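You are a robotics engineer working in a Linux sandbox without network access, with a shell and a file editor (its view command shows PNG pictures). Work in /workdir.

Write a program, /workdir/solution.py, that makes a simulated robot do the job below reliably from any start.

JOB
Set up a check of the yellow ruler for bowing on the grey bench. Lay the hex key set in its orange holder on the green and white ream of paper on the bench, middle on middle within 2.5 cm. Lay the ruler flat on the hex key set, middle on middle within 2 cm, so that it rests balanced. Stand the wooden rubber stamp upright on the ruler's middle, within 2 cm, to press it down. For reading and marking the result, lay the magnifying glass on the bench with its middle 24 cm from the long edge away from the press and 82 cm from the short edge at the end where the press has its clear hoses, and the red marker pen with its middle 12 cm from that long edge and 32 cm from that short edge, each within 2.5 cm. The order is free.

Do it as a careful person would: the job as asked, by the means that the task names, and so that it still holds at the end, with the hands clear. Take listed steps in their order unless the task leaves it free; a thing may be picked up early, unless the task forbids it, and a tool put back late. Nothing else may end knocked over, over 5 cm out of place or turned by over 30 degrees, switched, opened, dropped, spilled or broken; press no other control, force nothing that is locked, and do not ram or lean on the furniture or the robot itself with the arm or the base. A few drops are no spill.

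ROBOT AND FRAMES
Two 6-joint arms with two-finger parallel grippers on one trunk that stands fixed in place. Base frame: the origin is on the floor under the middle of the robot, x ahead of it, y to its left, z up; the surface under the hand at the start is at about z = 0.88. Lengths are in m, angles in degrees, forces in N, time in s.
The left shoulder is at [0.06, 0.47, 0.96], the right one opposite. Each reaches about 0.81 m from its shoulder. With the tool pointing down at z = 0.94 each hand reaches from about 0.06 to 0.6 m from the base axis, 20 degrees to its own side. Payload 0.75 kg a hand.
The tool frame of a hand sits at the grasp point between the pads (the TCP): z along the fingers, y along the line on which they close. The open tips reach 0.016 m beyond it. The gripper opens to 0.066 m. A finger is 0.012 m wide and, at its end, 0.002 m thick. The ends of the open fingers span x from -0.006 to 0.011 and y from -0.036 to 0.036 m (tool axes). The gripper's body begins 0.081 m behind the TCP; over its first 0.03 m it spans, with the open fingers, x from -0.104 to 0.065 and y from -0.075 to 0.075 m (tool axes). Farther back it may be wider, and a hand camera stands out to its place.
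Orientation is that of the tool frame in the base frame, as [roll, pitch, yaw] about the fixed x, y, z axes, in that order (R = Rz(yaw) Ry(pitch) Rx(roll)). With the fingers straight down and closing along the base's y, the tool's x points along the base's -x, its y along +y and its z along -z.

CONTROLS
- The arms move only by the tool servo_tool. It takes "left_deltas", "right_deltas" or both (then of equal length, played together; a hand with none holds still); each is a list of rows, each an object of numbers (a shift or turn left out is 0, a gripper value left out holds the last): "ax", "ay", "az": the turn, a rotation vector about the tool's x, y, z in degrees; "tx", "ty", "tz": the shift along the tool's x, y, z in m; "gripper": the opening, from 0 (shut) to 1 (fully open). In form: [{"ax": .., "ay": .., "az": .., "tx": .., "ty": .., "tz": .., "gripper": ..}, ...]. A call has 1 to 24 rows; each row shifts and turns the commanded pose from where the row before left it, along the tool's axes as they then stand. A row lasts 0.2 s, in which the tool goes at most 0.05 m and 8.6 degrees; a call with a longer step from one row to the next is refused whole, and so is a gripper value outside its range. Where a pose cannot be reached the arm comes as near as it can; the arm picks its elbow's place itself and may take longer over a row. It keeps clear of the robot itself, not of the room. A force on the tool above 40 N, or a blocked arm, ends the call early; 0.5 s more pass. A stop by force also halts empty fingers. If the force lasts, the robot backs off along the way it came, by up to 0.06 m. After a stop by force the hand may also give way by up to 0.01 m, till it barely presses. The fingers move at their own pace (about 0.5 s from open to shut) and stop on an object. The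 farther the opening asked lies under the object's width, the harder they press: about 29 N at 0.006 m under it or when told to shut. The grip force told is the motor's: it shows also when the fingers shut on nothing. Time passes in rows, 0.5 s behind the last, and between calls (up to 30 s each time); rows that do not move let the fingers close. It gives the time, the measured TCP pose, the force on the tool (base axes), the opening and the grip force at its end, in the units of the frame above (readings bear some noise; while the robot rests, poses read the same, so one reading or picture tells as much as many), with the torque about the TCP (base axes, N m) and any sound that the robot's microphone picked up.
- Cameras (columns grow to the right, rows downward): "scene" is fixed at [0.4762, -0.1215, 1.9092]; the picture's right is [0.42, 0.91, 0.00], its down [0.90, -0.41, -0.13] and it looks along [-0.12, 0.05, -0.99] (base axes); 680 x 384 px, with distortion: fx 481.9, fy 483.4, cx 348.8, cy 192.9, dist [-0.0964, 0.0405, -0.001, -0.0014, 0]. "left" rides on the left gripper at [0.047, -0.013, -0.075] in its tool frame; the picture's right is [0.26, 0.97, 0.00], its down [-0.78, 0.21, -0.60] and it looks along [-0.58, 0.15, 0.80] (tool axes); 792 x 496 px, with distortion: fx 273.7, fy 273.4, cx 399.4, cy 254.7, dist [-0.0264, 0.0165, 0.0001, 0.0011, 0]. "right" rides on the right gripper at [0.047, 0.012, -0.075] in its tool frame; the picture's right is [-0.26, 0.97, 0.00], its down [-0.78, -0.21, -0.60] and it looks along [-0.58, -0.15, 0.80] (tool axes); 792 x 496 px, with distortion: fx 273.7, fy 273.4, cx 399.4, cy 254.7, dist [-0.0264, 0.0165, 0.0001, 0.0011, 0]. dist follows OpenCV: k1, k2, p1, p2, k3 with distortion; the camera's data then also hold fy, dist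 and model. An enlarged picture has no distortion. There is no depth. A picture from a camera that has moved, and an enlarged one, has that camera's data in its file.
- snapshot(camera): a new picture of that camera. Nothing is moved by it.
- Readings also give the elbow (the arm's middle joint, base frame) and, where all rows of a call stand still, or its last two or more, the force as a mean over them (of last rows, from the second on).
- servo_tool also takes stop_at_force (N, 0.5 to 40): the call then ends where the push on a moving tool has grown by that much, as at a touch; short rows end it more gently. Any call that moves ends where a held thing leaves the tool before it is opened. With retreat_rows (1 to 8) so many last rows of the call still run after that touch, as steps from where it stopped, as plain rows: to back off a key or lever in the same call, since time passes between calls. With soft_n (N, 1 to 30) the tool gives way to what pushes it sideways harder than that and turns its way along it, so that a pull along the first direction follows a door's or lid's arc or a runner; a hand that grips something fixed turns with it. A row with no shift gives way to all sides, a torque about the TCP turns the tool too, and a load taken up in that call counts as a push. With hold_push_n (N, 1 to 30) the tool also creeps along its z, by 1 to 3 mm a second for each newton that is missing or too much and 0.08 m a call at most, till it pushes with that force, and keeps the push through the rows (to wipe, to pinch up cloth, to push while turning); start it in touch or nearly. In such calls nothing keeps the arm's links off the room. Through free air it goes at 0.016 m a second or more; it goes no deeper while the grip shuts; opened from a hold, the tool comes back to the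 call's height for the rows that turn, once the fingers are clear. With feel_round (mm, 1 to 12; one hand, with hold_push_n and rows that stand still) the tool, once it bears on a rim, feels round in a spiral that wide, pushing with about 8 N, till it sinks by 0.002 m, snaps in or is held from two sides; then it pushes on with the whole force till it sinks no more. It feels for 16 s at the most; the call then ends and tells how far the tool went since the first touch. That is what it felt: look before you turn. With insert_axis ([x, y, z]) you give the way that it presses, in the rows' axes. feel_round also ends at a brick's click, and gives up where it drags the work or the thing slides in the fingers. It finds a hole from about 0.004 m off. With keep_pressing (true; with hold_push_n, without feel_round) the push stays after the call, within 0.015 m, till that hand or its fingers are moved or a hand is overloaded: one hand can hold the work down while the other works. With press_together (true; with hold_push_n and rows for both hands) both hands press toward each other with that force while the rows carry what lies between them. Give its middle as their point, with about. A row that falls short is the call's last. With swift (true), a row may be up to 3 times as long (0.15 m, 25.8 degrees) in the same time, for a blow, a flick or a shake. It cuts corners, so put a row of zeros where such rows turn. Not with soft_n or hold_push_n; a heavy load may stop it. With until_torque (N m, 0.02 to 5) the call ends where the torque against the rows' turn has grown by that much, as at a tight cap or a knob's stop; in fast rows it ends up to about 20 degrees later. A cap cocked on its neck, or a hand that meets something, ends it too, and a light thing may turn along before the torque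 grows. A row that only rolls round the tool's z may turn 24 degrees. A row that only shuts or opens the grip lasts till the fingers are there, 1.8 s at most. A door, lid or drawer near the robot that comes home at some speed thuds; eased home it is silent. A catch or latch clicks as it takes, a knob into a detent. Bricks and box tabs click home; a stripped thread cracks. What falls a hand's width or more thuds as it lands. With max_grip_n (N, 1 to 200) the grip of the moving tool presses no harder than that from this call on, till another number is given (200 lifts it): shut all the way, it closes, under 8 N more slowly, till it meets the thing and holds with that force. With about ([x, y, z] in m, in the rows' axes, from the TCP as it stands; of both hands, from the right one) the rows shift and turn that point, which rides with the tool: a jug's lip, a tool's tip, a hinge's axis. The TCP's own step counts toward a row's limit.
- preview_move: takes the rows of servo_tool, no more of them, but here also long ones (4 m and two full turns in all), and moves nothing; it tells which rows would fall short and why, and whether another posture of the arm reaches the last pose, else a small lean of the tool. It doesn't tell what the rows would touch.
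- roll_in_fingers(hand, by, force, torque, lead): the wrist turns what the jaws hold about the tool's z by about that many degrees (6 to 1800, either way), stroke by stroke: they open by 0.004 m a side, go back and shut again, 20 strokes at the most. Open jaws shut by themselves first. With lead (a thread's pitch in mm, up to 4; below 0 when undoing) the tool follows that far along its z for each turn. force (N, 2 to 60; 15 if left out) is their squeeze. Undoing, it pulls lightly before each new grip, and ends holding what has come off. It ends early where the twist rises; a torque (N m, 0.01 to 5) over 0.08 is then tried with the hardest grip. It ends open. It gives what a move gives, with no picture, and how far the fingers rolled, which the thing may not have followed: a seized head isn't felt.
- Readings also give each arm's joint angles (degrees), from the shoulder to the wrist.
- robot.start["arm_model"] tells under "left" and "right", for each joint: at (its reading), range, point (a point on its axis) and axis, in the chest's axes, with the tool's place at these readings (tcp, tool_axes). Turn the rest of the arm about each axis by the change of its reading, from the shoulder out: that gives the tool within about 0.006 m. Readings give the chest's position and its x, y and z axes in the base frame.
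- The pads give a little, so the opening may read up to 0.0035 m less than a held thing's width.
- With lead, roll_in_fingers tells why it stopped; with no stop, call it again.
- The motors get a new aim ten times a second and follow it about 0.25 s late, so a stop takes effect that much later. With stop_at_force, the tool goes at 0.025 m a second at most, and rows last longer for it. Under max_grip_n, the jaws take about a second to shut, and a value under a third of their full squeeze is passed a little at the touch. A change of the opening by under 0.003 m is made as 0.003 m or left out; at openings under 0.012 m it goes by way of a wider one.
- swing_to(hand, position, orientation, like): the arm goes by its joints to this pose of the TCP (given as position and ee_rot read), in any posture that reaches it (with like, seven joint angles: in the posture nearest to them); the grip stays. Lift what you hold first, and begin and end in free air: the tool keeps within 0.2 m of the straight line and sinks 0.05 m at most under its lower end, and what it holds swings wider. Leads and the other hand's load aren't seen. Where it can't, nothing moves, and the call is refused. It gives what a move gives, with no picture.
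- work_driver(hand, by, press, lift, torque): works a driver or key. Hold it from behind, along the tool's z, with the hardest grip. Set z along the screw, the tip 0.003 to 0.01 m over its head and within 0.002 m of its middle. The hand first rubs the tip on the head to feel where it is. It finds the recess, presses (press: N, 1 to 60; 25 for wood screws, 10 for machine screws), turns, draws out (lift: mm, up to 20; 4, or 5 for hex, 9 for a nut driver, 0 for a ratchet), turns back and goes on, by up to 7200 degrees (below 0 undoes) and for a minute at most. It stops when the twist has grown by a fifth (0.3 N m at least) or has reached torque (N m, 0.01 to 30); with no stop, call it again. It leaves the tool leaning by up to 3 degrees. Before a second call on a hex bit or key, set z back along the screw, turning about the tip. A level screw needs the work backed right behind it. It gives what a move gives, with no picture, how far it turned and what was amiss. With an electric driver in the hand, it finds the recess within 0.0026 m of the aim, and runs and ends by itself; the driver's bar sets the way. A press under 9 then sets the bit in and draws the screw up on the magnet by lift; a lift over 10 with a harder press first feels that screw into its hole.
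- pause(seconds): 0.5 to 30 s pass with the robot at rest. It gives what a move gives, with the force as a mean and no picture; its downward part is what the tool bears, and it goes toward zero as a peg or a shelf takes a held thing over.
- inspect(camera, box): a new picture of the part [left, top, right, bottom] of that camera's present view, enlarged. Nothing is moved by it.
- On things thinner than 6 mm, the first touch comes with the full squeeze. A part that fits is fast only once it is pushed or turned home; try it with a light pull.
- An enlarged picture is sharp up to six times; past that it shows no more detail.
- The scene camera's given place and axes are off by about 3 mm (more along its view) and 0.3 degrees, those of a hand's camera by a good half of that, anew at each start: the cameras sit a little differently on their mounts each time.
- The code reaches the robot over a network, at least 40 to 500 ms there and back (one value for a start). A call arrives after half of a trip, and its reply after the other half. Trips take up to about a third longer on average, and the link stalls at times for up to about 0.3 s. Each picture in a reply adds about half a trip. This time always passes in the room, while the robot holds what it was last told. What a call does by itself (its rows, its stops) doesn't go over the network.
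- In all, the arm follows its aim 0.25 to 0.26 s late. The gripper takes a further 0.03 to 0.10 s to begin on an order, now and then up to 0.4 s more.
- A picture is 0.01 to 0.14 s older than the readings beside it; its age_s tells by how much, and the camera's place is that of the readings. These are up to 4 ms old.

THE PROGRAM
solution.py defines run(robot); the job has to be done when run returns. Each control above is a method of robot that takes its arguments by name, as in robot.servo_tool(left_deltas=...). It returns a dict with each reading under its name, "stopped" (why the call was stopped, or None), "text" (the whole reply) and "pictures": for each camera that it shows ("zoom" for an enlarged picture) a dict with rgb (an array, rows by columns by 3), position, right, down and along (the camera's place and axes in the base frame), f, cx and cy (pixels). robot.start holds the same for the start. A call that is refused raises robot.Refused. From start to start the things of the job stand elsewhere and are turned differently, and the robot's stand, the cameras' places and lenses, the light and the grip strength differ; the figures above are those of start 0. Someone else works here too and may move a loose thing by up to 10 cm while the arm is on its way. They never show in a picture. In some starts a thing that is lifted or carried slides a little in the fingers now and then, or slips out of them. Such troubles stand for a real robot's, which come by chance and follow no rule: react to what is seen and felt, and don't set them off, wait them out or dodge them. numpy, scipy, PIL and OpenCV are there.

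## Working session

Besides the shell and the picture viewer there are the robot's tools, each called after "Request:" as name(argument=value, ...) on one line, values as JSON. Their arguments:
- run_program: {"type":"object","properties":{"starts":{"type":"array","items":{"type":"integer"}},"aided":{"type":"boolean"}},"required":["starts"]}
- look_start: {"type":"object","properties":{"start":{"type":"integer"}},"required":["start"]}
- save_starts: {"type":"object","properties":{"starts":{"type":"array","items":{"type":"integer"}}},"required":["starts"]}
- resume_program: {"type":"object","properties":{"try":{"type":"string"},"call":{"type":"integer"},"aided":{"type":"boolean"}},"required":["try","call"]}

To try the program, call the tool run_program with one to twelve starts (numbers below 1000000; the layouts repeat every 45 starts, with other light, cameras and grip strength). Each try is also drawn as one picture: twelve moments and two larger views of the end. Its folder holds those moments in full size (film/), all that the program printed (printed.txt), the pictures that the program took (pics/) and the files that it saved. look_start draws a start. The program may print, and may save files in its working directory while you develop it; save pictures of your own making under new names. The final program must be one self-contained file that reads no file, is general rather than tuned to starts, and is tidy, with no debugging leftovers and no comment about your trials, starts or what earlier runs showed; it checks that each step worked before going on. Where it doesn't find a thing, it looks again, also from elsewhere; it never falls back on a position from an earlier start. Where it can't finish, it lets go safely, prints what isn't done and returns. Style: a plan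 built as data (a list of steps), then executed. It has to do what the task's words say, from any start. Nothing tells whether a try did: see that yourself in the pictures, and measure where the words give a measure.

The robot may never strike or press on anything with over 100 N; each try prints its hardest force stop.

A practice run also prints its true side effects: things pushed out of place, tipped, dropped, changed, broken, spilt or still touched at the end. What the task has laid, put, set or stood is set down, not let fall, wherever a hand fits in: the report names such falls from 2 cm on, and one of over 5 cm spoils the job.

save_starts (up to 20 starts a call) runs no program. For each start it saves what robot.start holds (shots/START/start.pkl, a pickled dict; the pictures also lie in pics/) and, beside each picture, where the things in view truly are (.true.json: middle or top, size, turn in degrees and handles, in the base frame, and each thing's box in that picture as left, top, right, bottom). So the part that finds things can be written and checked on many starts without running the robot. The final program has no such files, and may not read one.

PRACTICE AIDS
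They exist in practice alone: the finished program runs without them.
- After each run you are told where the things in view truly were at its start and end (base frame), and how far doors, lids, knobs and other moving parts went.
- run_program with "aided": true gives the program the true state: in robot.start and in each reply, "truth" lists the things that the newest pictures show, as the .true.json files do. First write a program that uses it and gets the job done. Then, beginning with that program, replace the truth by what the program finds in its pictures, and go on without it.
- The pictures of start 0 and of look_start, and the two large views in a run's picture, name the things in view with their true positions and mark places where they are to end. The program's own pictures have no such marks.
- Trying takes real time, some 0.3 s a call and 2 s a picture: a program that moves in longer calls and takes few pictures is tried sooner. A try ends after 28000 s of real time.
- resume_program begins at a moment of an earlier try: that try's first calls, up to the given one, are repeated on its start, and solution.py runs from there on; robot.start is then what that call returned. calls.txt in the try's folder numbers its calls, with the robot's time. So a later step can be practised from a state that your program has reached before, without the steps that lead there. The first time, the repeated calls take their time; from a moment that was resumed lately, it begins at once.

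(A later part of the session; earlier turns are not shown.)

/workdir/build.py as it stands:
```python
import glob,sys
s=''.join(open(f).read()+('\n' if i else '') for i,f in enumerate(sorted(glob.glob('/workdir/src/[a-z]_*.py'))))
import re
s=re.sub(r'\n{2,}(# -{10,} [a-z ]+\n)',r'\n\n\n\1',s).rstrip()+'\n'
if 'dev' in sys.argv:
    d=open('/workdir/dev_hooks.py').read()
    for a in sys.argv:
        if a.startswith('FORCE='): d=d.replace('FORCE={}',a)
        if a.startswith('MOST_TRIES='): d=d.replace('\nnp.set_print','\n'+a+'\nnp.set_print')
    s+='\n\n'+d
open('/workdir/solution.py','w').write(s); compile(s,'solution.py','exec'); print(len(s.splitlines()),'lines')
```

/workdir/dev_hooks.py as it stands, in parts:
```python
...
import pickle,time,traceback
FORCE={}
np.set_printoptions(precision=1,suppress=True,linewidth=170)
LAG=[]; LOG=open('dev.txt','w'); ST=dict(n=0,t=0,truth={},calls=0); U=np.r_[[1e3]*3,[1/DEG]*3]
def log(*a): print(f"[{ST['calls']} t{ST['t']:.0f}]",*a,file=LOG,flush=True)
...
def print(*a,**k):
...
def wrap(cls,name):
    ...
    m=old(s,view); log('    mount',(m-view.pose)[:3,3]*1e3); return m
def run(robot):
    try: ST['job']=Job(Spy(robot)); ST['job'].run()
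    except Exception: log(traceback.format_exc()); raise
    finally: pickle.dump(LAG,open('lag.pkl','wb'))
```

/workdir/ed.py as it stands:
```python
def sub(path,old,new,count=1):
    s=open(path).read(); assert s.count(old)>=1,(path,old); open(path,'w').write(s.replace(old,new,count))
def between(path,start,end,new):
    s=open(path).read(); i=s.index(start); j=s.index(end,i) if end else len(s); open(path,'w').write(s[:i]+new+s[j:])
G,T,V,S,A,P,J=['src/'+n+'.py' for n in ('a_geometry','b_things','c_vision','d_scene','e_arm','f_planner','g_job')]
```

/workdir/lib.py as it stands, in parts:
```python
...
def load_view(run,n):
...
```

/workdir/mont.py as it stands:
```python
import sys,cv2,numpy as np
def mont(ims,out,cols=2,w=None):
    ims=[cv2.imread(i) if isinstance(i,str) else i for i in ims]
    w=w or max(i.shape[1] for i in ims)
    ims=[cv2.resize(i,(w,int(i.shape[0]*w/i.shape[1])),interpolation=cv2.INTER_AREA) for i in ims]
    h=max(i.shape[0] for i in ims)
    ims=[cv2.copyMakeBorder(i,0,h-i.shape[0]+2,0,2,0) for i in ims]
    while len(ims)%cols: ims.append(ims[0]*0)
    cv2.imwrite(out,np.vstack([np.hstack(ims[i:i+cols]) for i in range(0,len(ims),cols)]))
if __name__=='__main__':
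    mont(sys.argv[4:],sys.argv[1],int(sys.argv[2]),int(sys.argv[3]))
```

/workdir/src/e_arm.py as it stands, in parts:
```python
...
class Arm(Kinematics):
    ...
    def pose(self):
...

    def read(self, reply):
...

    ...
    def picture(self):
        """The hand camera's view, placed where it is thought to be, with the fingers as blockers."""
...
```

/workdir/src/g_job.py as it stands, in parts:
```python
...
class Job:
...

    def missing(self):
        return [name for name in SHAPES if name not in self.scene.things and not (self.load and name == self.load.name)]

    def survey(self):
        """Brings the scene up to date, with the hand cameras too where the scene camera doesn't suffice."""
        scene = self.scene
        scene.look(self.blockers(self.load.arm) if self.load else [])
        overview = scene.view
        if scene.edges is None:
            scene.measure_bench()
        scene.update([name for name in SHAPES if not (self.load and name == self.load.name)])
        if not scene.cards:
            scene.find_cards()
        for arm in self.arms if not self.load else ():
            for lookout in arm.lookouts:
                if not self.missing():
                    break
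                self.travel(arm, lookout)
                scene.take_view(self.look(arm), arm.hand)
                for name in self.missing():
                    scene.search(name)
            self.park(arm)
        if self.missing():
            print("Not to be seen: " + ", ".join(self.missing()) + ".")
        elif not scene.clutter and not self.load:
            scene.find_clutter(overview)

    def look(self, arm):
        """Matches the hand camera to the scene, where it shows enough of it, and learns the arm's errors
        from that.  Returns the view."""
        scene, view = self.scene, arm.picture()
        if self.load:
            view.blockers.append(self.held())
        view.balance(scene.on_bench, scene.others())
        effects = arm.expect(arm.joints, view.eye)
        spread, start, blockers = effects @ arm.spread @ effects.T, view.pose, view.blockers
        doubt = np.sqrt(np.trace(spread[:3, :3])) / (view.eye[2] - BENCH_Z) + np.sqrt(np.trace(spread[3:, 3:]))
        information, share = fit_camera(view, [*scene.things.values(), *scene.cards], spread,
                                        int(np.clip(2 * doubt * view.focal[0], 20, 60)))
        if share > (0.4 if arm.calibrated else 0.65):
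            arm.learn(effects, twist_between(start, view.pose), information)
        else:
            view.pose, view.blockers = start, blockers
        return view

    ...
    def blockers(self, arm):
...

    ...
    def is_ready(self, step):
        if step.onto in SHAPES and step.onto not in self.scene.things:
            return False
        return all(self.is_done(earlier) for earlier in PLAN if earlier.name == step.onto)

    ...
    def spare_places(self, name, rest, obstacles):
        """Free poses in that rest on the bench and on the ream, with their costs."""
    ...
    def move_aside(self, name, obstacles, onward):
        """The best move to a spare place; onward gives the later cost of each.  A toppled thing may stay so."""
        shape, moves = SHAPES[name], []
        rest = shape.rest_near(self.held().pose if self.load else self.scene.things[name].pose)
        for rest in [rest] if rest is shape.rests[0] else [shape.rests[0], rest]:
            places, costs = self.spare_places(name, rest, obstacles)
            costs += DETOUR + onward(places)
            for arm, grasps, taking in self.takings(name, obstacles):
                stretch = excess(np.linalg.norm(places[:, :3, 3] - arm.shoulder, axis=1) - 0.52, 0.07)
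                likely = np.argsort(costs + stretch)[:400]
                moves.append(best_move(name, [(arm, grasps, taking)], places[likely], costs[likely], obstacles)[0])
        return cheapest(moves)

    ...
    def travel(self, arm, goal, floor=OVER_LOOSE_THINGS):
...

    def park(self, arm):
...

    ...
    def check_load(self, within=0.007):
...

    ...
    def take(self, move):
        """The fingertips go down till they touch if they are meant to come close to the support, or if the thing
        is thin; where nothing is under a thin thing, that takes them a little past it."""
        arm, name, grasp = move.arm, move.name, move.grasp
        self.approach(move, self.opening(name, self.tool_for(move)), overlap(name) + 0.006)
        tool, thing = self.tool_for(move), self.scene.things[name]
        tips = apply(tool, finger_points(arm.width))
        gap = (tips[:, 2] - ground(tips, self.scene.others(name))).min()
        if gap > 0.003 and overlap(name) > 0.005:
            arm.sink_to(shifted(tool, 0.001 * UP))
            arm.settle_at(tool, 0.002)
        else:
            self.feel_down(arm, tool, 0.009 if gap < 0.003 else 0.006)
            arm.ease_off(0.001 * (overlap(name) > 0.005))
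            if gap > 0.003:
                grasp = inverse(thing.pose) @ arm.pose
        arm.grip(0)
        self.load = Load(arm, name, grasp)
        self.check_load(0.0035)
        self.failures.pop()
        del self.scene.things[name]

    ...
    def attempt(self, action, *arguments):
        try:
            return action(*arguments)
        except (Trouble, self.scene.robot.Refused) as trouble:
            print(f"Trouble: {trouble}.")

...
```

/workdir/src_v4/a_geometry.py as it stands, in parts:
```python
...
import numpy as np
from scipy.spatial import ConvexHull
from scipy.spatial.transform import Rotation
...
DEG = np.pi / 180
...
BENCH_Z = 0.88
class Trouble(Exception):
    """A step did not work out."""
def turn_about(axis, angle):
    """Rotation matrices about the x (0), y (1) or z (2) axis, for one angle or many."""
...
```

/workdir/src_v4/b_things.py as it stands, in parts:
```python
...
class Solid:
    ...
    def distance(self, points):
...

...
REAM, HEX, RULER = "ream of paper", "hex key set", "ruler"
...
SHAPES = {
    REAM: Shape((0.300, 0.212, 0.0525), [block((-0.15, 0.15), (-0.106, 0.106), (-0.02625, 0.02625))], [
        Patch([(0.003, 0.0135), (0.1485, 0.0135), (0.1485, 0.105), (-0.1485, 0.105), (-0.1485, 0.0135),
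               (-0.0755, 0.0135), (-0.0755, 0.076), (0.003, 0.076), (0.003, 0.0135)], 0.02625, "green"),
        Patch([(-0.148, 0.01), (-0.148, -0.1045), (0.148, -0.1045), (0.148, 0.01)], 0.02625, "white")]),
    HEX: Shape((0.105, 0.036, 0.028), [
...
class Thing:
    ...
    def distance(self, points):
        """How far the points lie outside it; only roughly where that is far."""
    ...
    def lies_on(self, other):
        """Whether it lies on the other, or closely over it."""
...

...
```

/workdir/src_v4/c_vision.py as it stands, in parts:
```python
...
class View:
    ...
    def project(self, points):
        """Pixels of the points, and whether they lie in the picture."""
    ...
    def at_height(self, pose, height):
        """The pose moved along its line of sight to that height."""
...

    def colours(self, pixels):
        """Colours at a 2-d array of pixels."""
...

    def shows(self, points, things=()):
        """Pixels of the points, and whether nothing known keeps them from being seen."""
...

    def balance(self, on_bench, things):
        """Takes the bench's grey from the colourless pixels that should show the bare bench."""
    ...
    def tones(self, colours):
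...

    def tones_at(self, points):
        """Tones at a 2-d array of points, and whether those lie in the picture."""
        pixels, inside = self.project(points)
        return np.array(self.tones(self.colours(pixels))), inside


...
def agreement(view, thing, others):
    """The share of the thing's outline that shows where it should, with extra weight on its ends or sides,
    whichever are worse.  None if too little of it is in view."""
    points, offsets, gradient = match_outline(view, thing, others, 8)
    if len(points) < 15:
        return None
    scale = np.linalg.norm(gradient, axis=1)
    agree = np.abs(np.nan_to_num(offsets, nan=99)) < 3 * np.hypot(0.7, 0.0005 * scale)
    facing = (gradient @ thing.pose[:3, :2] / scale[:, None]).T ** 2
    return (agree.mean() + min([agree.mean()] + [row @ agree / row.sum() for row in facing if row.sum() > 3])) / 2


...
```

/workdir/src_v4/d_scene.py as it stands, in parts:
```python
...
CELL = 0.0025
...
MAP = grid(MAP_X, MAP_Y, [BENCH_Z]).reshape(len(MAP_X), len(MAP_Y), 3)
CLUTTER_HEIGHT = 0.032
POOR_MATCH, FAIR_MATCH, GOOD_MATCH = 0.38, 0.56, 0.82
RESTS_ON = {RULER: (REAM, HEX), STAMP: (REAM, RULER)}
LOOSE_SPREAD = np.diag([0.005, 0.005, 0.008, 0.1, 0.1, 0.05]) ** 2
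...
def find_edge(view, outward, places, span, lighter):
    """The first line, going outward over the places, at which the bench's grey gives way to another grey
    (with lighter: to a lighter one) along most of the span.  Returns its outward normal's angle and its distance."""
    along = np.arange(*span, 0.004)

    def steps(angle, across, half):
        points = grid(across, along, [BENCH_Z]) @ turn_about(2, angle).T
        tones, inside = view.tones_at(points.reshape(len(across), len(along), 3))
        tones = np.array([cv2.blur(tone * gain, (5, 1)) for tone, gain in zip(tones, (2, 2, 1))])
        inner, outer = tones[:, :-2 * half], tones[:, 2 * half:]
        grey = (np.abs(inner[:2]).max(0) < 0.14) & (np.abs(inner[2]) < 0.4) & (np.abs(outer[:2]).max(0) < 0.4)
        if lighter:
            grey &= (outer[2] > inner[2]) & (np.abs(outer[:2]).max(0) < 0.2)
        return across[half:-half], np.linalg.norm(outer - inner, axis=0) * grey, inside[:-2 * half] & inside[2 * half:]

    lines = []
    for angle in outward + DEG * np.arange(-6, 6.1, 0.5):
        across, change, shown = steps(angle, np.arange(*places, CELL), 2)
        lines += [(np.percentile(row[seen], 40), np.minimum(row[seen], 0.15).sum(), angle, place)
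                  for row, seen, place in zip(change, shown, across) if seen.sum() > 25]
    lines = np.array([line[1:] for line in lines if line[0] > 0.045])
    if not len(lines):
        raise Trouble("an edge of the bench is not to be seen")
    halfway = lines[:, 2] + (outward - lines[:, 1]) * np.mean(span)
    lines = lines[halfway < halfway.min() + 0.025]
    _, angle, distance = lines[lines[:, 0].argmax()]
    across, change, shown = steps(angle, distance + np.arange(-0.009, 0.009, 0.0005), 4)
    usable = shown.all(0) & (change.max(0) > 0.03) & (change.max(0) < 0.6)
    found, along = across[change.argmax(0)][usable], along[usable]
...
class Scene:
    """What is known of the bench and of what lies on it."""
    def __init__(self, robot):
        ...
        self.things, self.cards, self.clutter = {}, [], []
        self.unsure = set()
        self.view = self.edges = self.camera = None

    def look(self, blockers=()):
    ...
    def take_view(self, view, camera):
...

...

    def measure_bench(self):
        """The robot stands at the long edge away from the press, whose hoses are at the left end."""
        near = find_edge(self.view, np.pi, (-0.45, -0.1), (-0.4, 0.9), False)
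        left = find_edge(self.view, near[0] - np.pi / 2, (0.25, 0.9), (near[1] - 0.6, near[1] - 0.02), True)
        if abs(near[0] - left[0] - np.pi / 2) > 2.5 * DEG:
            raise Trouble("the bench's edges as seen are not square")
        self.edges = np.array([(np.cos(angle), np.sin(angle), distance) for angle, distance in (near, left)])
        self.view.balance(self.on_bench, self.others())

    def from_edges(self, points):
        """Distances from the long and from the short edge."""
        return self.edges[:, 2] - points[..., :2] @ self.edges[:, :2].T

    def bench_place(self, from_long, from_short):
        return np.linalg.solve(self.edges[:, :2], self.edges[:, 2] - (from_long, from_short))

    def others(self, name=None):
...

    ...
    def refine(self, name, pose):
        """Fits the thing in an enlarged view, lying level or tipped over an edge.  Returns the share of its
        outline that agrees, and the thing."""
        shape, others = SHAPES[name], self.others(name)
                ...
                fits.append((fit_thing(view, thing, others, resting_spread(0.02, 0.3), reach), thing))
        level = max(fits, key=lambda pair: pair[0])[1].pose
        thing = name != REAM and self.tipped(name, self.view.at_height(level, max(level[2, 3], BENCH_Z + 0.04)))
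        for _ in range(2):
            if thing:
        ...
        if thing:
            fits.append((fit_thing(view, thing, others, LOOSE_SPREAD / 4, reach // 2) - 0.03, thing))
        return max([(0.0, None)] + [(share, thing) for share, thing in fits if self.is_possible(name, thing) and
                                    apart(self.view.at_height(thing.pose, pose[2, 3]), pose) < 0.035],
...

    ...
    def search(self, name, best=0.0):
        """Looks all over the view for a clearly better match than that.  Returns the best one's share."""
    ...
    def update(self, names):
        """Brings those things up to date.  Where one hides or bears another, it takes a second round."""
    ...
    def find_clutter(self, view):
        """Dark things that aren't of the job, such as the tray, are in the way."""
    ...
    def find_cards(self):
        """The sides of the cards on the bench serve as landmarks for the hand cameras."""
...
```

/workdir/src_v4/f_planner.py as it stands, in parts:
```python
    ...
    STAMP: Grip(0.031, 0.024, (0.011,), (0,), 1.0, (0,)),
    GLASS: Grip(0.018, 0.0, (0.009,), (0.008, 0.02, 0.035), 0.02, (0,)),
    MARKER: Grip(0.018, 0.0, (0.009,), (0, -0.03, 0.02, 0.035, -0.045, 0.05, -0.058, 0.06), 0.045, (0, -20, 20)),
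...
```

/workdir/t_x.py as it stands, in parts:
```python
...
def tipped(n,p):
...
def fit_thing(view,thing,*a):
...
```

```bash
cd /workdir; cat > /tmp/e.py <<'E'
exec(open('ed.py').read())
sub(S,'''        """Fits the thing in an enlarged view, lying level or tipped over an edge.  Returns the share of its
        outline that agrees, and the thing."""''','''        """Fits the thing in an enlarged view, lying level or tipped over an edge.  Level is likelier, unless that
        puts it under a stray thing.  Returns the share of its outline that agrees, and the thing."""''')
sub(S,'''        level = max(fits, key=lambda pair: pair[0])[1].pose
        thing = name != REAM and self.tipped(name, self.view.at_height(level, max(level[2, 3], BENCH_Z + 0.04)))
''','''        level = max(fits, key=lambda pair: pair[0])[1]
        thing = name != REAM and self.tipped(name, self.view.at_height(level.pose, max(level.pose[2, 3], BENCH_Z + 0.04)))
''')
sub(S,'''            fits.append((fit_thing(view, thing, others, LOOSE_SPREAD / 4, reach // 2) - 0.03, thing))
''','''            buried = any(other.lies_on(level) for key, other in self.things.items()
                         if key != name and name not in RESTS_ON.get(key, ()))
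            fits.append((fit_thing(view, thing, others, LOOSE_SPREAD / 4, reach // 2) + (0.03 if buried else -0.03), thing))
''')
sub(P,"(0.008, 0.02, 0.035)","(0.008, 0.02, 0.03)")
sub(J,"self.check_load(0.0035)","self.check_load(0.0045)")
E
python3 /tmp/e.py; python3 t_upd.py 022_start100:53 rul; cat t_scene.py | head -40
```

```text
    rul [ 483. -213.  882.] rpy [  0.   0. -14.] -> 1.03 [ 471. -188.  901.] rpy [  1.  -9. -12.] 978
rea [420. 104. 906.] rpy [0. 0. 5.]
rub [ 433. -282.  919.] rpy [0. 0. 0.]
hex [419. 103. 946.] rpy [  0.   0. -16.]
mar [389. 289. 889.] rpy [  0.   0. -25.]
mag [ 505. -209.  889.] rpy [  0.   0. -85.]
rul [ 471. -188.  901.] rpy [  1.  -9. -12.]
from lib import *
import pickle,time,json,sys
from mont import mont
class Fake:
    def __init__(s,D): s.D=D; s.n=0
    def snapshot(s,camera): return {'pictures':{'scene':s.D['scene']}}
    def inspect(s,camera,box):
        s.n+=1; v=View(s.D['scene']); c=np.array([(box[0]+box[2])/2,(box[1]+box[3])/2])
        for n,z in s.D.get('zoom',[]):
            zz=View(z); cc=((zz.size/2-zz.centre)/zz.focal)*v.focal+v.centre
            if np.linalg.norm(cc-c)<14 and n==s.name: return {'pictures':{'zoom':z}}
        return {'pictures':{'zoom':s.D['scene']}}
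def data(src):
    if src=='runs':
        for s in (3,7,14,17,22,23,25,26): yield s,pickle.load(open(f'runs/011_start{s}/log.pkl','rb'))
    else:
        for s in range(35): yield s,dict(scene=pickle.load(open(f'shots/{s}/start.pkl','rb'))['pictures']['scene'],truth=json.load(open(f'shots/{s}/pics/000_scene.true.json'))['things'])
def survey(D):
    F=Fake(D); S=Scene(F); S.look(); S.measure_bench()
    for n in SHAPES: F.name=n; S.search(n)
    F.name=None; S.find_cards(); S.find_clutter(S.view); return S,F
if __name__=='__main__':
    ims=[]
    for s,D in data(sys.argv[1]):
        t0=time.time()
        try: S,F=survey(D)
        except Trouble as e: print(s,e); continue
        T=true_things(D['truth']); b=[t for t in D['truth'] if t['name']=='layout bench'][0]['top']
        if REAM not in S.things: print(s,'NO REAM',S.view.grey); continue
        bias=S.things[REAM].pose[:2,3]-T[REAM].pose[:2,3]
        o=f"{s:2d} bias{(bias*1e3).round()} goals"+''.join(str(((S.bench_place(a,c)-bias-(b[0]-.35+a,b[1]+.8-c))*1e3).round()) for a,c in ((.24,.82),(.12,.32)))
        for n in SHAPES:
            if n not in S.things: o+=f' {n[:3]}:MISSING'; continue
            e=twist_between(T[n].pose,S.things[n].pose)
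            o+=f" {n[:3]}:{(e[0]-bias[0])*1e3:.0f},{(e[1]-bias[1])*1e3:.0f},{wrapped(e[5],np.pi)/DEG:.0f}"+('Z!' if abs(e[2])>.001 else '')
        import re
        if len(sys.argv)>2 or 'MISS' in o or any(abs(int(v))>6 for v in re.findall(r'-?\d+',o.split('goals')[1])): print(o,F.n,len(S.cards),len(S.clutter),round(time.time()-t0,1))
        if len(ims)<4: S.view.blockers=S.clutter; ims.append(draw(S.view,list(S.things.values())+S.cards))
    mont(ims,'pics/a.png',2)
```

```bash
cd /workdir; cat > /tmp/e.py <<'E'
exec(open('ed.py').read())
sub(V,'''        """Tones at a 2-d array of points, and whether those lie in the picture."""
        pixels, inside = self.project(points)
        return np.array(self.tones(self.colours(pixels))), inside
''','''        """Tones at a 2-d array of points, and whether those can be seen."""
        pixels, seen = self.shows(points)
        return np.array(self.tones(self.colours(pixels))), seen
''')
sub(S,'''    (with lighter: to a lighter one) along most of the span.  Returns its outward normal's angle and its distance."""''',
'''    (with lighter: to a lighter one) along most of the span.  Returns its outward normal's angle and its distance,
    or None."""''')
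sub(S,'''        raise Trouble("an edge of the bench is not to be seen")
''','''        return None
''')
sub(S,'''        self.unsure = set()
        self.view = self.edges = self.camera = None
''','''        self.unsure = set()
        self.view = self.camera = self.long_edge = self.edges = None
''')
between(S,'    def measure_bench','    def bench_place','''    def measure_bench(self):
        """The robot stands at the long edge away from the press, whose hoses are at the left end."""
        if self.edges is not None:
            return
        near = self.long_edge = find_edge(self.view, np.pi, (-0.45, -0.1), (-0.4, 0.9), False) or self.long_edge
        left = near and find_edge(self.view, near[0] - np.pi / 2, (0.25, 0.9), (near[1] - 0.6, near[1] - 0.02), True)
        if left and abs(near[0] - left[0] - np.pi / 2) < 2.5 * DEG:
            self.edges = np.array([(np.cos(angle), np.sin(angle), distance) for angle, distance in (near, left)])
            self.view.balance(self.on_bench, self.others())

    def from_edges(self, points):
        """Distances from the long and from the short edge; till those are known, from the bounds of the search."""
        edges = SEARCH_BOUNDS if self.edges is None else self.edges
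        return edges[:, 2] - points[..., :2] @ edges[:, :2].T

''')
sub(S,'''CLUTTER_HEIGHT = 0.032
''','''SEARCH_BOUNDS = np.array([(-1, 0, -0.2), (0, 1, 0.9)])
CLUTTER_HEIGHT = 0.032
''')
between(J,'    def missing(self):','    def look(self, arm):','''    def lying_things(self):
        return [name for name in SHAPES if not (self.load and name == self.load.name)]

    def missing(self):
        return [name for name in self.lying_things() if name not in self.scene.things]

    def survey(self):
        """Brings the scene up to date, with the hand cameras too where the scene camera doesn't suffice."""
        scene = self.scene
        scene.look(self.blockers(self.load.arm) if self.load else [])
        overview = scene.view
        scene.measure_bench()
        scene.update(self.lying_things())
        if not scene.cards:
            scene.find_cards(overview)
        for arm in self.arms if not self.load else ():
            for lookout in arm.lookouts:
                if self.missing() or scene.edges is None:
                    self.search_from(arm, lookout)
            self.park(arm)
        if scene.edges is None:
            raise Trouble("the bench's edges are not to be seen")
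        if self.missing():
            print("Not to be seen: " + ", ".join(self.missing()) + ".")
        elif not scene.clutter and not self.load:
            scene.find_clutter(overview)

    def search_from(self, arm, lookout):
        self.travel(arm, lookout)
        self.scene.take_view(self.look(arm), arm.hand)
        if arm.calibrated:
            self.scene.measure_bench()
        for name in self.missing():
            self.scene.search(name)

''')
sub(J,"scene.find_cards(overview)","scene.find_cards()")
sub(J,'''        if step.onto in SHAPES and step.onto not in self.scene.things:
            return False
''','''        if self.scene.edges is None or (step.onto in SHAPES and step.onto not in self.scene.things):
            return False
''')
sub(J,'''            places, costs = self.spare_places(name, rest, obstacles)
''','''            places, costs = self.spare_places(name, rest, obstacles)
            if not len(places):
                continue
''')
sub(J,"        except (Trouble, self.scene.robot.Refused) as trouble:","        except (Trouble, self.scene.robot.Refused, ValueError, QhullError) as trouble:")
sub(G,"from scipy.spatial import ConvexHull","from scipy.spatial import ConvexHull, QhullError")
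D='dev_hooks.py'
sub(D,"FORCE={}\n","FORCE={}\nNOEDGE=0\n")
sub(D,"def run(robot):",'''_fe=find_edge
def find_edge(view,outward,places,span,lighter):
    r=_fe(view,outward,places,span,lighter); cam=ST['job'].scene.camera; log('edge',cam,lighter,r and (round(r[0]/DEG,1),round(r[1],4)))
    return None if cam=='scene' and NOEDGE>=2-lighter else r
@wrap(Job,'make_move')
def _(old,s):
    try: return old(s)
    except (ValueError,QhullError): log('>>> Trouble: EXCEPTION',traceback.format_exc()); raise
def run(robot):''')
sub('build.py',"        if a.startswith('MOST_TRIES=')","        if a.startswith('NOEDGE='): d=d.replace('NOEDGE=0',a)\n        if a.startswith('MOST_TRIES=')")
E
python3 /tmp/e.py; python3 -c "import scipy; print(scipy.__version__); from scipy.spatial import QhullError"; python3 build.py dev NOEDGE=2 'FORCE={MARKER:1,GLASS:1}'; time python3 t_scene.py shots
```

```text
1.16.1
1906 lines
14 bias[-1. -0.] goals[ 1. -0.][-0. -0.] rea:0,0,0 hex:-0,-2,-0 rul:0,-1,0 rub:1,2,1 mag:179,-122,-83 mar:-2,-2,-0 10 8 3 7.2
16 bias[0. 3.] goals[1. 1.][2. 1.] rea:0,0,-0 hex:-2,2,-0 rul:-0,1,-0 rub:-1,1,0 mag:MISSING mar:-0,1,-0 9 3 3 5.9
17 bias[-2. -5.] goals[-3.  0.][-4.  0.] rea:0,0,-0 hex:-1,-1,-1 rul:-1,-1,-0 rub:0,-7,40Z! mag:1,-0,-0 mar:1,-0,-0 11 7 5 6.8
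18 bias[-6. -4.] goals[ 1. -4.][-0. -4.] rea:0,0,-0 hex:-2,-1,-1 rul:0,-0,0 rub:-1,5,28 mag:3,0,-0 mar:-0,-3,0 16 7 5 8.4
22 bias[-1.  4.] goals[ 1. -0.][-0. -1.] rea:0,0,-0 hex:-0,1,-0 rul:-0,-1,0 rub:1,-1,-1 mag:162,47,-88 mar:-1,-0,0 9 7 4 7.1
real	4m9.163s
user	4m52.159s
sys	0m11.239s
```

Request:
run_program(starts=[112,113,114,115,116,117])

```text
start 112: the program ran to its end; ended at 550 s after 469 calls; force stops 0; side effects: none; picture: runs/023_start112/film.png
truly, at the start (base frame, m): hex key set middle [0.426, 0.14, 0.894], turned 180.0 degrees; ream of paper middle [0.591, -0.102, 0.906], turned 84.0 degrees; ruler middle [0.313, -0.241, 0.881], turned 180.0 degrees; rubber stamp middle [0.419, -0.304, 0.919], turned 180.0 degrees; magnifying glass middle [0.34, -0.57, 0.889], turned 180.0 degrees; layout bench top [0.57, -0.38, 0.88], turned 180.0 degrees; marker pen middle [0.397, 0.314, 0.889], turned 180.0 degrees; finished work tray middle [0.615, -0.545, 0.895], turned -90.0 degrees; gold flower proof card middle [0.615, -0.545, 0.884], its own corners [[0.51, -0.397, 0.884], [0.51, -0.694, 0.884], [0.72, -0.694, 0.884], [0.72, -0.397, 0.884]], 100% lying open; blank blue card middle [0.62, 0.145, 0.88], its own corners [[0.52, 0.297, 0.88], [0.51, 0.0, 0.88], [0.72, -0.007, 0.88], [0.73, 0.289, 0.88]], 100% lying open
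truly, at the end (base frame, m): hex key set middle [0.591, -0.101, 0.946], turned 13.0 degrees; ream of paper middle [0.591, -0.102, 0.906], turned 84.0 degrees; ruler middle [0.59, -0.104, 0.962], turned -115.0 degrees; rubber stamp middle [0.592, -0.103, 1.002], turned -117.0 degrees; magnifying glass middle [0.458, -0.483, 0.889], turned -106.0 degrees; layout bench top [0.57, -0.38, 0.88], turned 180.0 degrees; marker pen middle [0.344, 0.014, 0.888], turned 124.0 degrees
truly, parts that move: spray bottle trigger turns from 0 (shut) to 20 (open) degrees: -0 at the start, -0 to -0 on the way, -0 at the end; air blast knob turns from -120 (shut) to 120 (open) degrees: 0 at the start, 0 to 0 on the way, 0 at the end
Trouble: the marker pen is not where it was.
Trouble: dropped on purpose.
All is done.

start 113: the program ran to its end; ended at 237 s after 95 calls; force stops 0; side effects: none; picture: runs/023_start113/film.png
truly, at the start (base frame, m): hex key set middle [0.516, 0.359, 0.894], turned 180.0 degrees; ream of paper middle [0.583, 0.191, 0.906], turned 176.0 degrees; ruler middle [0.535, -0.007, 0.881], turned 180.0 degrees; rubber stamp middle [0.635, -0.133, 0.919], turned 180.0 degrees; magnifying glass middle [0.41, -0.424, 0.889], turned 180.0 degrees; layout bench top [0.67, -0.23, 0.88], turned 180.0 degrees; marker pen middle [0.422, 0.472, 0.889], turned 180.0 degrees; blank blue card middle [0.72, 0.295, 0.88], its own corners [[0.62, 0.447, 0.88], [0.61, 0.15, 0.88], [0.82, 0.143, 0.88], [0.83, 0.439, 0.88]], 100% lying open
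truly, at the end (base frame, m): hex key set middle [0.516, 0.359, 0.894], turned 180.0 degrees; ream of paper middle [0.583, 0.191, 0.906], turned 176.0 degrees; ruler middle [0.535, -0.007, 0.881], turned 180.0 degrees; rubber stamp middle [0.635, -0.133, 0.919], turned 180.0 degrees; magnifying glass middle [0.41, -0.424, 0.889], turned 180.0 degrees; layout bench top [0.67, -0.23, 0.88], turned 180.0 degrees; marker pen middle [0.422, 0.472, 0.889], turned 180.0 degrees
Trouble: the bench's edges are not to be seen.
Not done: hex key set, marker pen, ruler, rubber stamp, magnifying glass.

start 114: the program ran to its end; ended at 703 s after 596 calls; force stops 0; side effects: none; picture: runs/023_start114/film.png
truly, at the start (base frame, m): hex key set middle [0.397, 0.187, 0.894], turned 180.0 degrees; ream of paper middle [0.497, 0.021, 0.906], turned 179.0 degrees; ruler middle [0.401, -0.109, 0.881], turned 180.0 degrees; rubber stamp middle [0.477, -0.197, 0.919], turned 180.0 degrees; magnifying glass middle [0.373, -0.358, 0.889], turned 180.0 degrees; layout bench top [0.62, -0.28, 0.88], turned 180.0 degrees; marker pen middle [0.386, 0.405, 0.889], turned 180.0 degrees; blank blue card middle [0.67, 0.245, 0.88], its own corners [[0.57, 0.397, 0.88], [0.56, 0.1, 0.88], [0.77, 0.093, 0.88], [0.78, 0.389, 0.88]], 100% lying open
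truly, at the end (base frame, m): hex key set middle [0.502, -0.012, 0.946], turned 129.0 degrees; ream of paper middle [0.501, -0.01, 0.906], turned 178.0 degrees; ruler middle [0.502, -0.01, 0.962], turned -133.0 degrees; rubber stamp middle [0.503, -0.006, 1.002], turned -142.0 degrees; magnifying glass middle [0.507, -0.396, 0.889], turned -102.0 degrees; layout bench top [0.62, -0.28, 0.88], turned 180.0 degrees; marker pen middle [0.388, 0.117, 0.888], turned 178.0 degrees
truly, parts that move: air blast knob turns from -120 (shut) to 120 (open) degrees: 0 at the start, 0 to 0 on the way, 0 at the end; main switch turns from 0 (shut) to 90 (open) degrees: 90 at the start, 90 to 90 on the way, 90 at the end
Trouble: the marker pen is not where it was.
Trouble: dropped on purpose.
All is done.

start 115: the program ran to its end; ended at 450 s after 382 calls; force stops 0; side effects: none; picture: runs/023_start115/film.png
truly, at the start (base frame, m): hex key set middle [0.311, 0.159, 0.894], turned -180.0 degrees; ream of paper middle [0.471, -0.039, 0.906], turned 171.0 degrees; ruler middle [0.399, -0.227, 0.881], turned -180.0 degrees; rubber stamp middle [0.335, -0.334, 0.919], turned -180.0 degrees; magnifying glass middle [0.327, -0.528, 0.889], turned -180.0 degrees; layout bench top [0.57, -0.33, 0.88], turned -180.0 degrees; marker pen middle [0.317, 0.365, 0.889], turned -180.0 degrees; finished work tray middle [0.615, -0.495, 0.895], turned -90.0 degrees; gold flower proof card middle [0.615, -0.495, 0.884], its own corners [[0.51, -0.347, 0.884], [0.51, -0.644, 0.884], [0.72, -0.644, 0.884], [0.72, -0.347, 0.884]], 100% lying open; blank blue card middle [0.62, 0.195, 0.88], its own corners [[0.52, 0.347, 0.88], [0.51, 0.05, 0.88],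 [0.72, 0.043, 0.88], [0.73, 0.34, 0.88]], 100% lying open
truly, at the end (base frame, m): hex key set middle [0.471, -0.039, 0.946], turned 131.0 degrees; ream of paper middle [0.471, -0.039, 0.906], turned 171.0 degrees; ruler middle [0.471, -0.037, 0.962], turned -139.0 degrees; rubber stamp middle [0.472, -0.036, 1.002], turned -149.0 degrees; magnifying glass middle [0.452, -0.351, 0.889], turned -139.0 degrees; layout bench top [0.57, -0.33, 0.88], turned -180.0 degrees; marker pen middle [0.346, 0.147, 0.889], turned 141.0 degrees
truly, parts that move: air blast knob turns from -120 (shut) to 120 (open) degrees: 0 at the start, 0 to 0 on the way, 0 at the end
Trouble: dropped on purpose.
All is done.

start 116: the program ran to its end; ended at 541 s after 441 calls; force stops 0; side effects: none; picture: runs/023_start116/film.png
truly, at the start (base frame, m): hex key set middle [0.472, 0.218, 0.894], turned -180.0 degrees; ream of paper middle [0.448, -0.033, 0.906], turned -3.0 degrees; ruler middle [0.367, -0.165, 0.881], turned -180.0 degrees; rubber stamp middle [0.405, -0.323, 0.919], turned -180.0 degrees; magnifying glass middle [0.414, -0.407, 0.889], turned -180.0 degrees; layout bench top [0.62, -0.33, 0.88], turned -180.0 degrees; marker pen middle [0.481, 0.304, 0.889], turned -180.0 degrees; finished work tray middle [0.665, -0.495, 0.895], turned -90.0 degrees; gold flower proof card middle [0.665, -0.495, 0.884], its own corners [[0.56, -0.347, 0.884], [0.56, -0.644, 0.884], [0.77, -0.644, 0.884], [0.77, -0.347, 0.884]], 100% lying open; blank blue card middle [0.67, 0.195, 0.88], its own corners [[0.57, 0.347, 0.88], [0.56, 0.05, 0.88], [0.77, 0.043, 0.88], [0.78, 0.34, 0.88]], 100% lying open
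truly, at the end (base frame, m): hex key set middle [0.448, -0.03, 0.946], turned 126.0 degrees; ream of paper middle [0.448, -0.033, 0.906], turned -3.0 degrees; ruler middle [0.448, -0.033, 0.962], turned -133.0 degrees; rubber stamp middle [0.446, -0.034, 1.002], turned -143.0 degrees; magnifying glass middle [0.515, -0.341, 0.889], turned 78.0 degrees; layout bench top [0.62, -0.33, 0.88], turned -180.0 degrees; marker pen middle [0.392, 0.151, 0.889], turned 137.0 degrees
truly, parts that move: spray bottle trigger turns from 0 (shut) to 20 (open) degrees: -0 at the start, -0 to -0 on the way, -0 at the end
Trouble: dropped on purpose.
All is done.

start 117: the program ran to its end; ended at 580 s after 475 calls; force stops 0; side effects: none; picture: runs/023_start117/film.png
truly, at the start (base frame, m): hex key set middle [0.428, 0.309, 0.894], turned -180.0 degrees; ream of paper middle [0.575, 0.104, 0.906], turned 9.0 degrees; ruler middle [0.37, -0.106, 0.881], turned -180.0 degrees; rubber stamp middle [0.343, -0.249, 0.919], turned -180.0 degrees; magnifying glass middle [0.32, -0.463, 0.889], turned -180.0 degrees; layout bench top [0.57, -0.23, 0.88], turned -180.0 degrees; marker pen middle [0.377, 0.481, 0.889], turned -180.0 degrees; finished work tray middle [0.615, -0.395, 0.895], turned -90.0 degrees; gold flower proof card middle [0.615, -0.395, 0.884], its own corners [[0.51, -0.247, 0.884], [0.51, -0.544, 0.884], [0.72, -0.544, 0.884], [0.72, -0.247, 0.884]], 100% lying open; blank blue card middle [0.62, 0.295, 0.88], its own corners [[0.52, 0.447, 0.88], [0.51, 0.15, 0.88], [0.72, 0.143, 0.88], [0.73, 0.44, 0.88]], 100% lying open
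truly, at the end (base frame, m): hex key set middle [0.577, 0.103, 0.946], turned 129.0 degrees; ream of paper middle [0.575, 0.104, 0.906], turned 9.0 degrees; ruler middle [0.576, 0.103, 0.962], turned -2.0 degrees; rubber stamp middle [0.576, 0.102, 1.002], turned -171.0 degrees; magnifying glass middle [0.455, -0.247, 0.889], turned -111.0 degrees; layout bench top [0.57, -0.23, 0.88], turned -180.0 degrees; marker pen middle [0.346, 0.25, 0.889], turned 139.0 degrees
truly, parts that move: air blast knob turns from -120 (shut) to 120 (open) degrees: 0 at the start, 0 to 0 on the way, 0 at the end; sheet gap knob turns from 0 (shut) to 180 (open) degrees: 0 at the start, 0 to 0 on the way, 0 at the end
Trouble: dropped on purpose.
All is done.
```

```bash
cd /workdir; for s in 112 113 114 115 116 117; do echo $s; grep -a "edge \|look v" runs/023_start$s/dev.txt | head -14 | cut -c1-110 | awk '/edge/{print} /look/{print $1,$2,$3,$4,$7,$8}' | head -9; done; python3 - <<'E'
import cv2,glob,numpy as np
ims=[cv2.resize(cv2.imread(sorted(glob.glob(f'/workdir/runs/023_start{s}/v*hand.jpg'))[k]),(600,376)) for s,k in ((112,0),(113,0),(113,1),(113,2),(114,0),(115,0))]
cv2.imwrite('/workdir/pics/m.jpg',np.vstack([np.hstack(ims[i:i+2]) for i in range(0,6,2)]))
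E
```

```text
112
[3 t4] edge scene False (np.float64(180.4), np.float64(-0.2212))
[13 t15] look v1 share 0.92
[13 t15] edge left False (np.float64(180.8), np.float64(-0.2222))
[13 t15] edge left True (np.float64(93.0), np.float64(0.3148))
[19 t38] look v4 share 0.97
[37 t65] look v8 share 0.99
[40 t67] look v10 share 0.95
[43 t70] look v11 share 0.95
[74 t119] look v14 share 0.92
113
[3 t4] edge scene False (np.float64(179.9), np.float64(-0.3228))
[12 t19] look v1 share 0.99
[12 t19] edge left False (np.float64(176.3), np.float64(-0.4289))
[12 t19] edge left True None
[14 t25] look v2 share 0.94
[14 t25] edge left False (np.float64(175.4), np.float64(-0.4276))
[14 t25] edge left True (np.float64(90.0), np.float64(0.5618))
[16 t32] look v3 share 0.98
[16 t32] edge left False (np.float64(179.9), np.float64(-0.3239))
114
[3 t3] edge scene False (np.float64(179.9), np.float64(-0.2603))
[14 t18] look v1 share 0.98
[14 t18] edge left False (np.float64(180.6), np.float64(-0.2632))
[14 t18] edge left True (np.float64(88.4), np.float64(0.4338))
[21 t35] look v4 share 0.99
[24 t38] look v6 share 0.97
[30 t44] look v7 share 0.89
[67 t93] look v10 share 0.96
[70 t96] look v12 share 0.98
115
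[3 t4] edge scene False (np.float64(180.1), np.float64(-0.2318))
[13 t15] look v1 share 0.83
[13 t15] edge left False (np.float64(180.5), np.float64(-0.233))
[13 t15] edge left True (np.float64(89.8), np.float64(0.4691))
[20 t31] look v4 share 0.98
[23 t34] look v6 share 0.99
[27 t37] look v7 share 0.84
[38 t53] look v9 share 0.98
[44 t58] look v11 share 0.97
116
[3 t4] edge scene False (np.float64(179.9), np.float64(-0.2729))
[13 t16] look v1 share 0.94
[13 t16] edge left False (np.float64(180.6), np.float64(-0.2733))
[13 t16] edge left True (np.float64(90.1), np.float64(0.4692))
[20 t33] look v4 share 0.95
[23 t36] look v6 share 0.98
[27 t40] look v7 share 0.99
[37 t53] look v9 share 0.98
[45 t61] look v11 share 0.98
117
[3 t3] edge scene False (np.float64(180.1), np.float64(-0.2132))
[13 t15] look v1 share 0.99
[13 t15] edge left False (np.float64(183.6), np.float64(-0.4438))
[13 t15] edge left True (np.float64(89.8), np.float64(0.5766))
[15 t21] look v2 share 0.97
[15 t21] edge left False (np.float64(180.3), np.float64(-0.2184))
[15 t21] edge left True (np.float64(90.3), np.float64(0.5721))
[22 t37] look v5 share 0.97
[25 t39] look v7 share 0.96
```

View /workdir/pics/m.jpg

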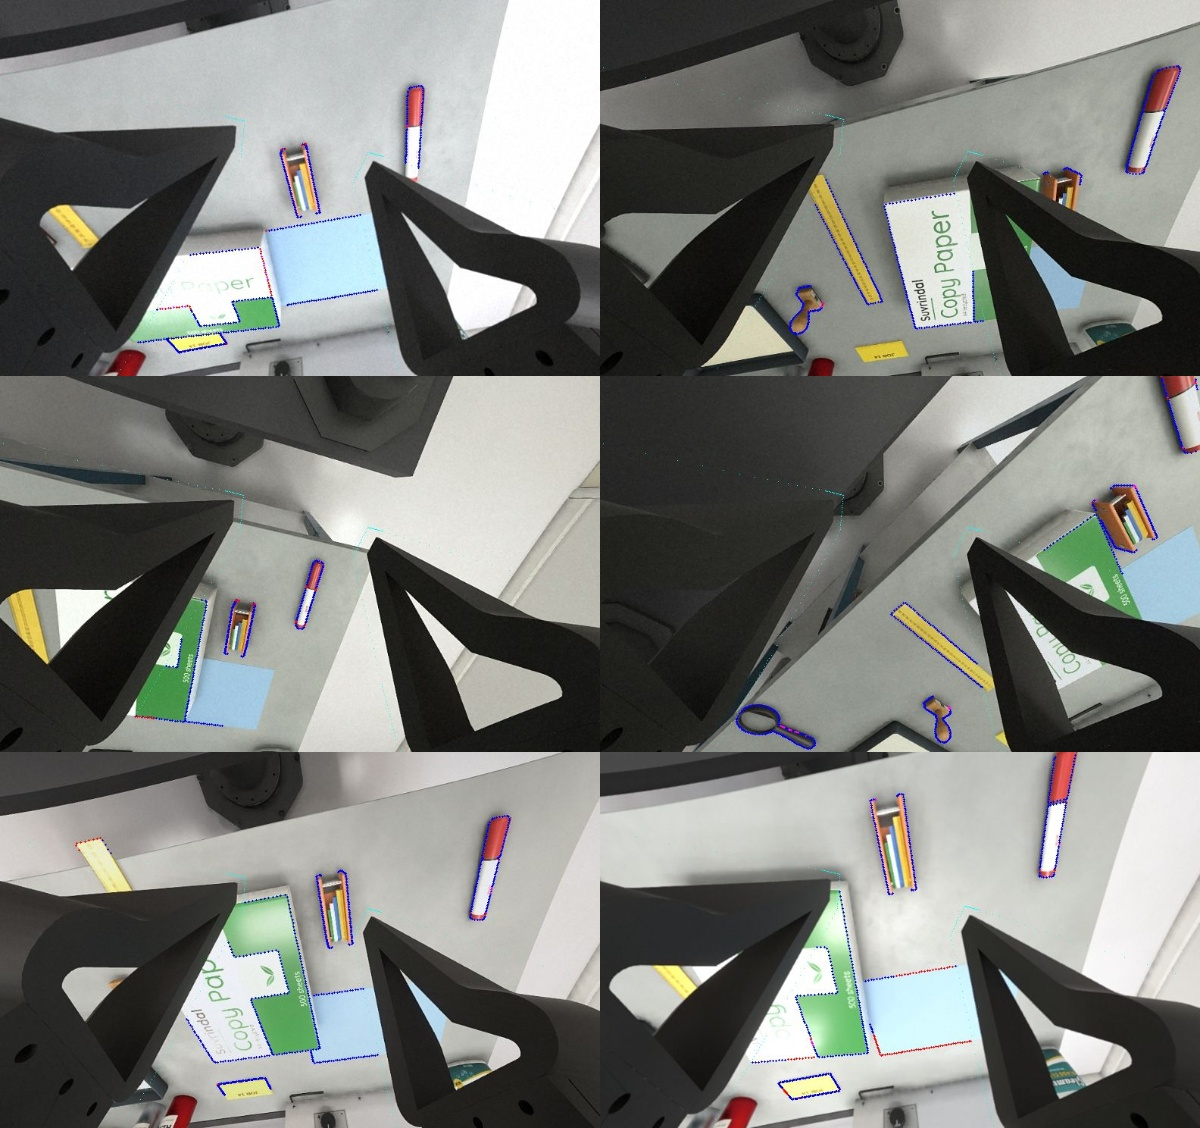

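```bash
cd /workdir; cat > /tmp/e.py <<'E'
exec(open('ed.py').read())
sub(V,'''    def tones_at(self, points):
        """Tones at a 2-d array of points, and whether those can be seen."""
        pixels, seen = self.shows(points)
''','''    def tones_at(self, points, things=()):
        """Tones at a 2-d array of points, and whether those can be seen."""
        pixels, seen = self.shows(points, things)
''')
between(S,'def find_edge(','    def steps(','''def find_edge(view, things, outward, places, span, lighter):
    """The first line beyond the things, going outward over the places, at which the bench's grey gives way to
    another grey (with lighter: to a lighter one) along most of the span.  Returns its outward normal's angle and
    its distance, or None."""
    along = np.arange(*span, 0.004)

''')
sub(S,"view.tones_at(points.reshape(len(across), len(along), 3))","view.tones_at(points.reshape(len(across), len(along), 3), things)")
sub(S,'''        across, change, shown = steps(angle, np.arange(*places, CELL), 2)
''','''        across, change, shown = steps(angle, np.arange(*places, CELL), 2)
        for thing in things:
            shown[across < thing.pose[:3, 3] @ turn_about(2, angle)[:, 0] + 0.025] = False
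''')
between(S,"        near = self.long_edge =","        if left and",'''        view, things = self.view, list(self.things.values())
        near = self.long_edge = find_edge(view, things, np.pi, (-0.45, -0.1), (-0.4, 0.9), False) or self.long_edge
        left = near and find_edge(view, things, near[0] - np.pi / 2, (0.25, 0.9), (near[1] - 0.6, near[1] - 0.02), True)
''')
D='dev_hooks.py'
sub(D,"def find_edge(view,outward,places,span,lighter):\n    r=_fe(view,outward,places,span,lighter)","def find_edge(view,things,outward,places,span,lighter):\n    r=_fe(view,things,outward,places,span,lighter)")
E
python3 /tmp/e.py; cat > t_edge.py <<'E'
from lib import *
import time
for s,(tx,ty) in {112:(.57,-.38),113:(.67,-.23),114:(.62,-.28),115:(.57,-.33),116:(.62,-.33),117:(.57,-.23)}.items():
    run=f'023_start{s}'; S=Scene(None)
    for f in sorted(glob.glob(f'runs/{run}/v*hand.pkl'))[:6 if s==113 else 2 if s==117 else 1]:
        n=int(f.split('/v')[-1][:3]); v,S.things,_=load_view(run,n); S.view=v; S.edges=None; t0=time.time()
        S.measure_bench(); print(s,n,S.long_edge and np.round([S.long_edge[0]/DEG,S.long_edge[1]],3),S.edges is not None and S.edges[1],'true',round(tx-.35,3),round(ty+.8,3),round(time.time()-t0,1))
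E
python3 t_edge.py
```

```text
112 1 [180.778  -0.222] False true 0.22 0.42 1.6
113 1 [179.781  -0.323] False true 0.32 0.57 1.3
113 2 [179.896  -0.324] [0.    1.    0.562] true 0.32 0.57 2.2
113 3 [179.906  -0.324] False true 0.32 0.57 1.9
113 4 [180.405  -0.321] False true 0.32 0.57 1.1
113 5 [179.984  -0.324] False true 0.32 0.57 1.4
113 6 [180.032  -0.323] False true 0.32 0.57 1.6
114 1 [180.591  -0.263] False true 0.27 0.52 1.3
115 1 [180.503  -0.233] [0.004 1.    0.469] true 0.22 0.47 1.3
116 1 [180.656  -0.273] [-0.002  1.     0.469] true 0.27 0.47 1.4
117 1 [180.402  -0.216] [0.004 1.    0.576] true 0.22 0.57 1.4
117 2 [180.312  -0.218] [-0.004  1.     0.572] true 0.22 0.57 2.3
```

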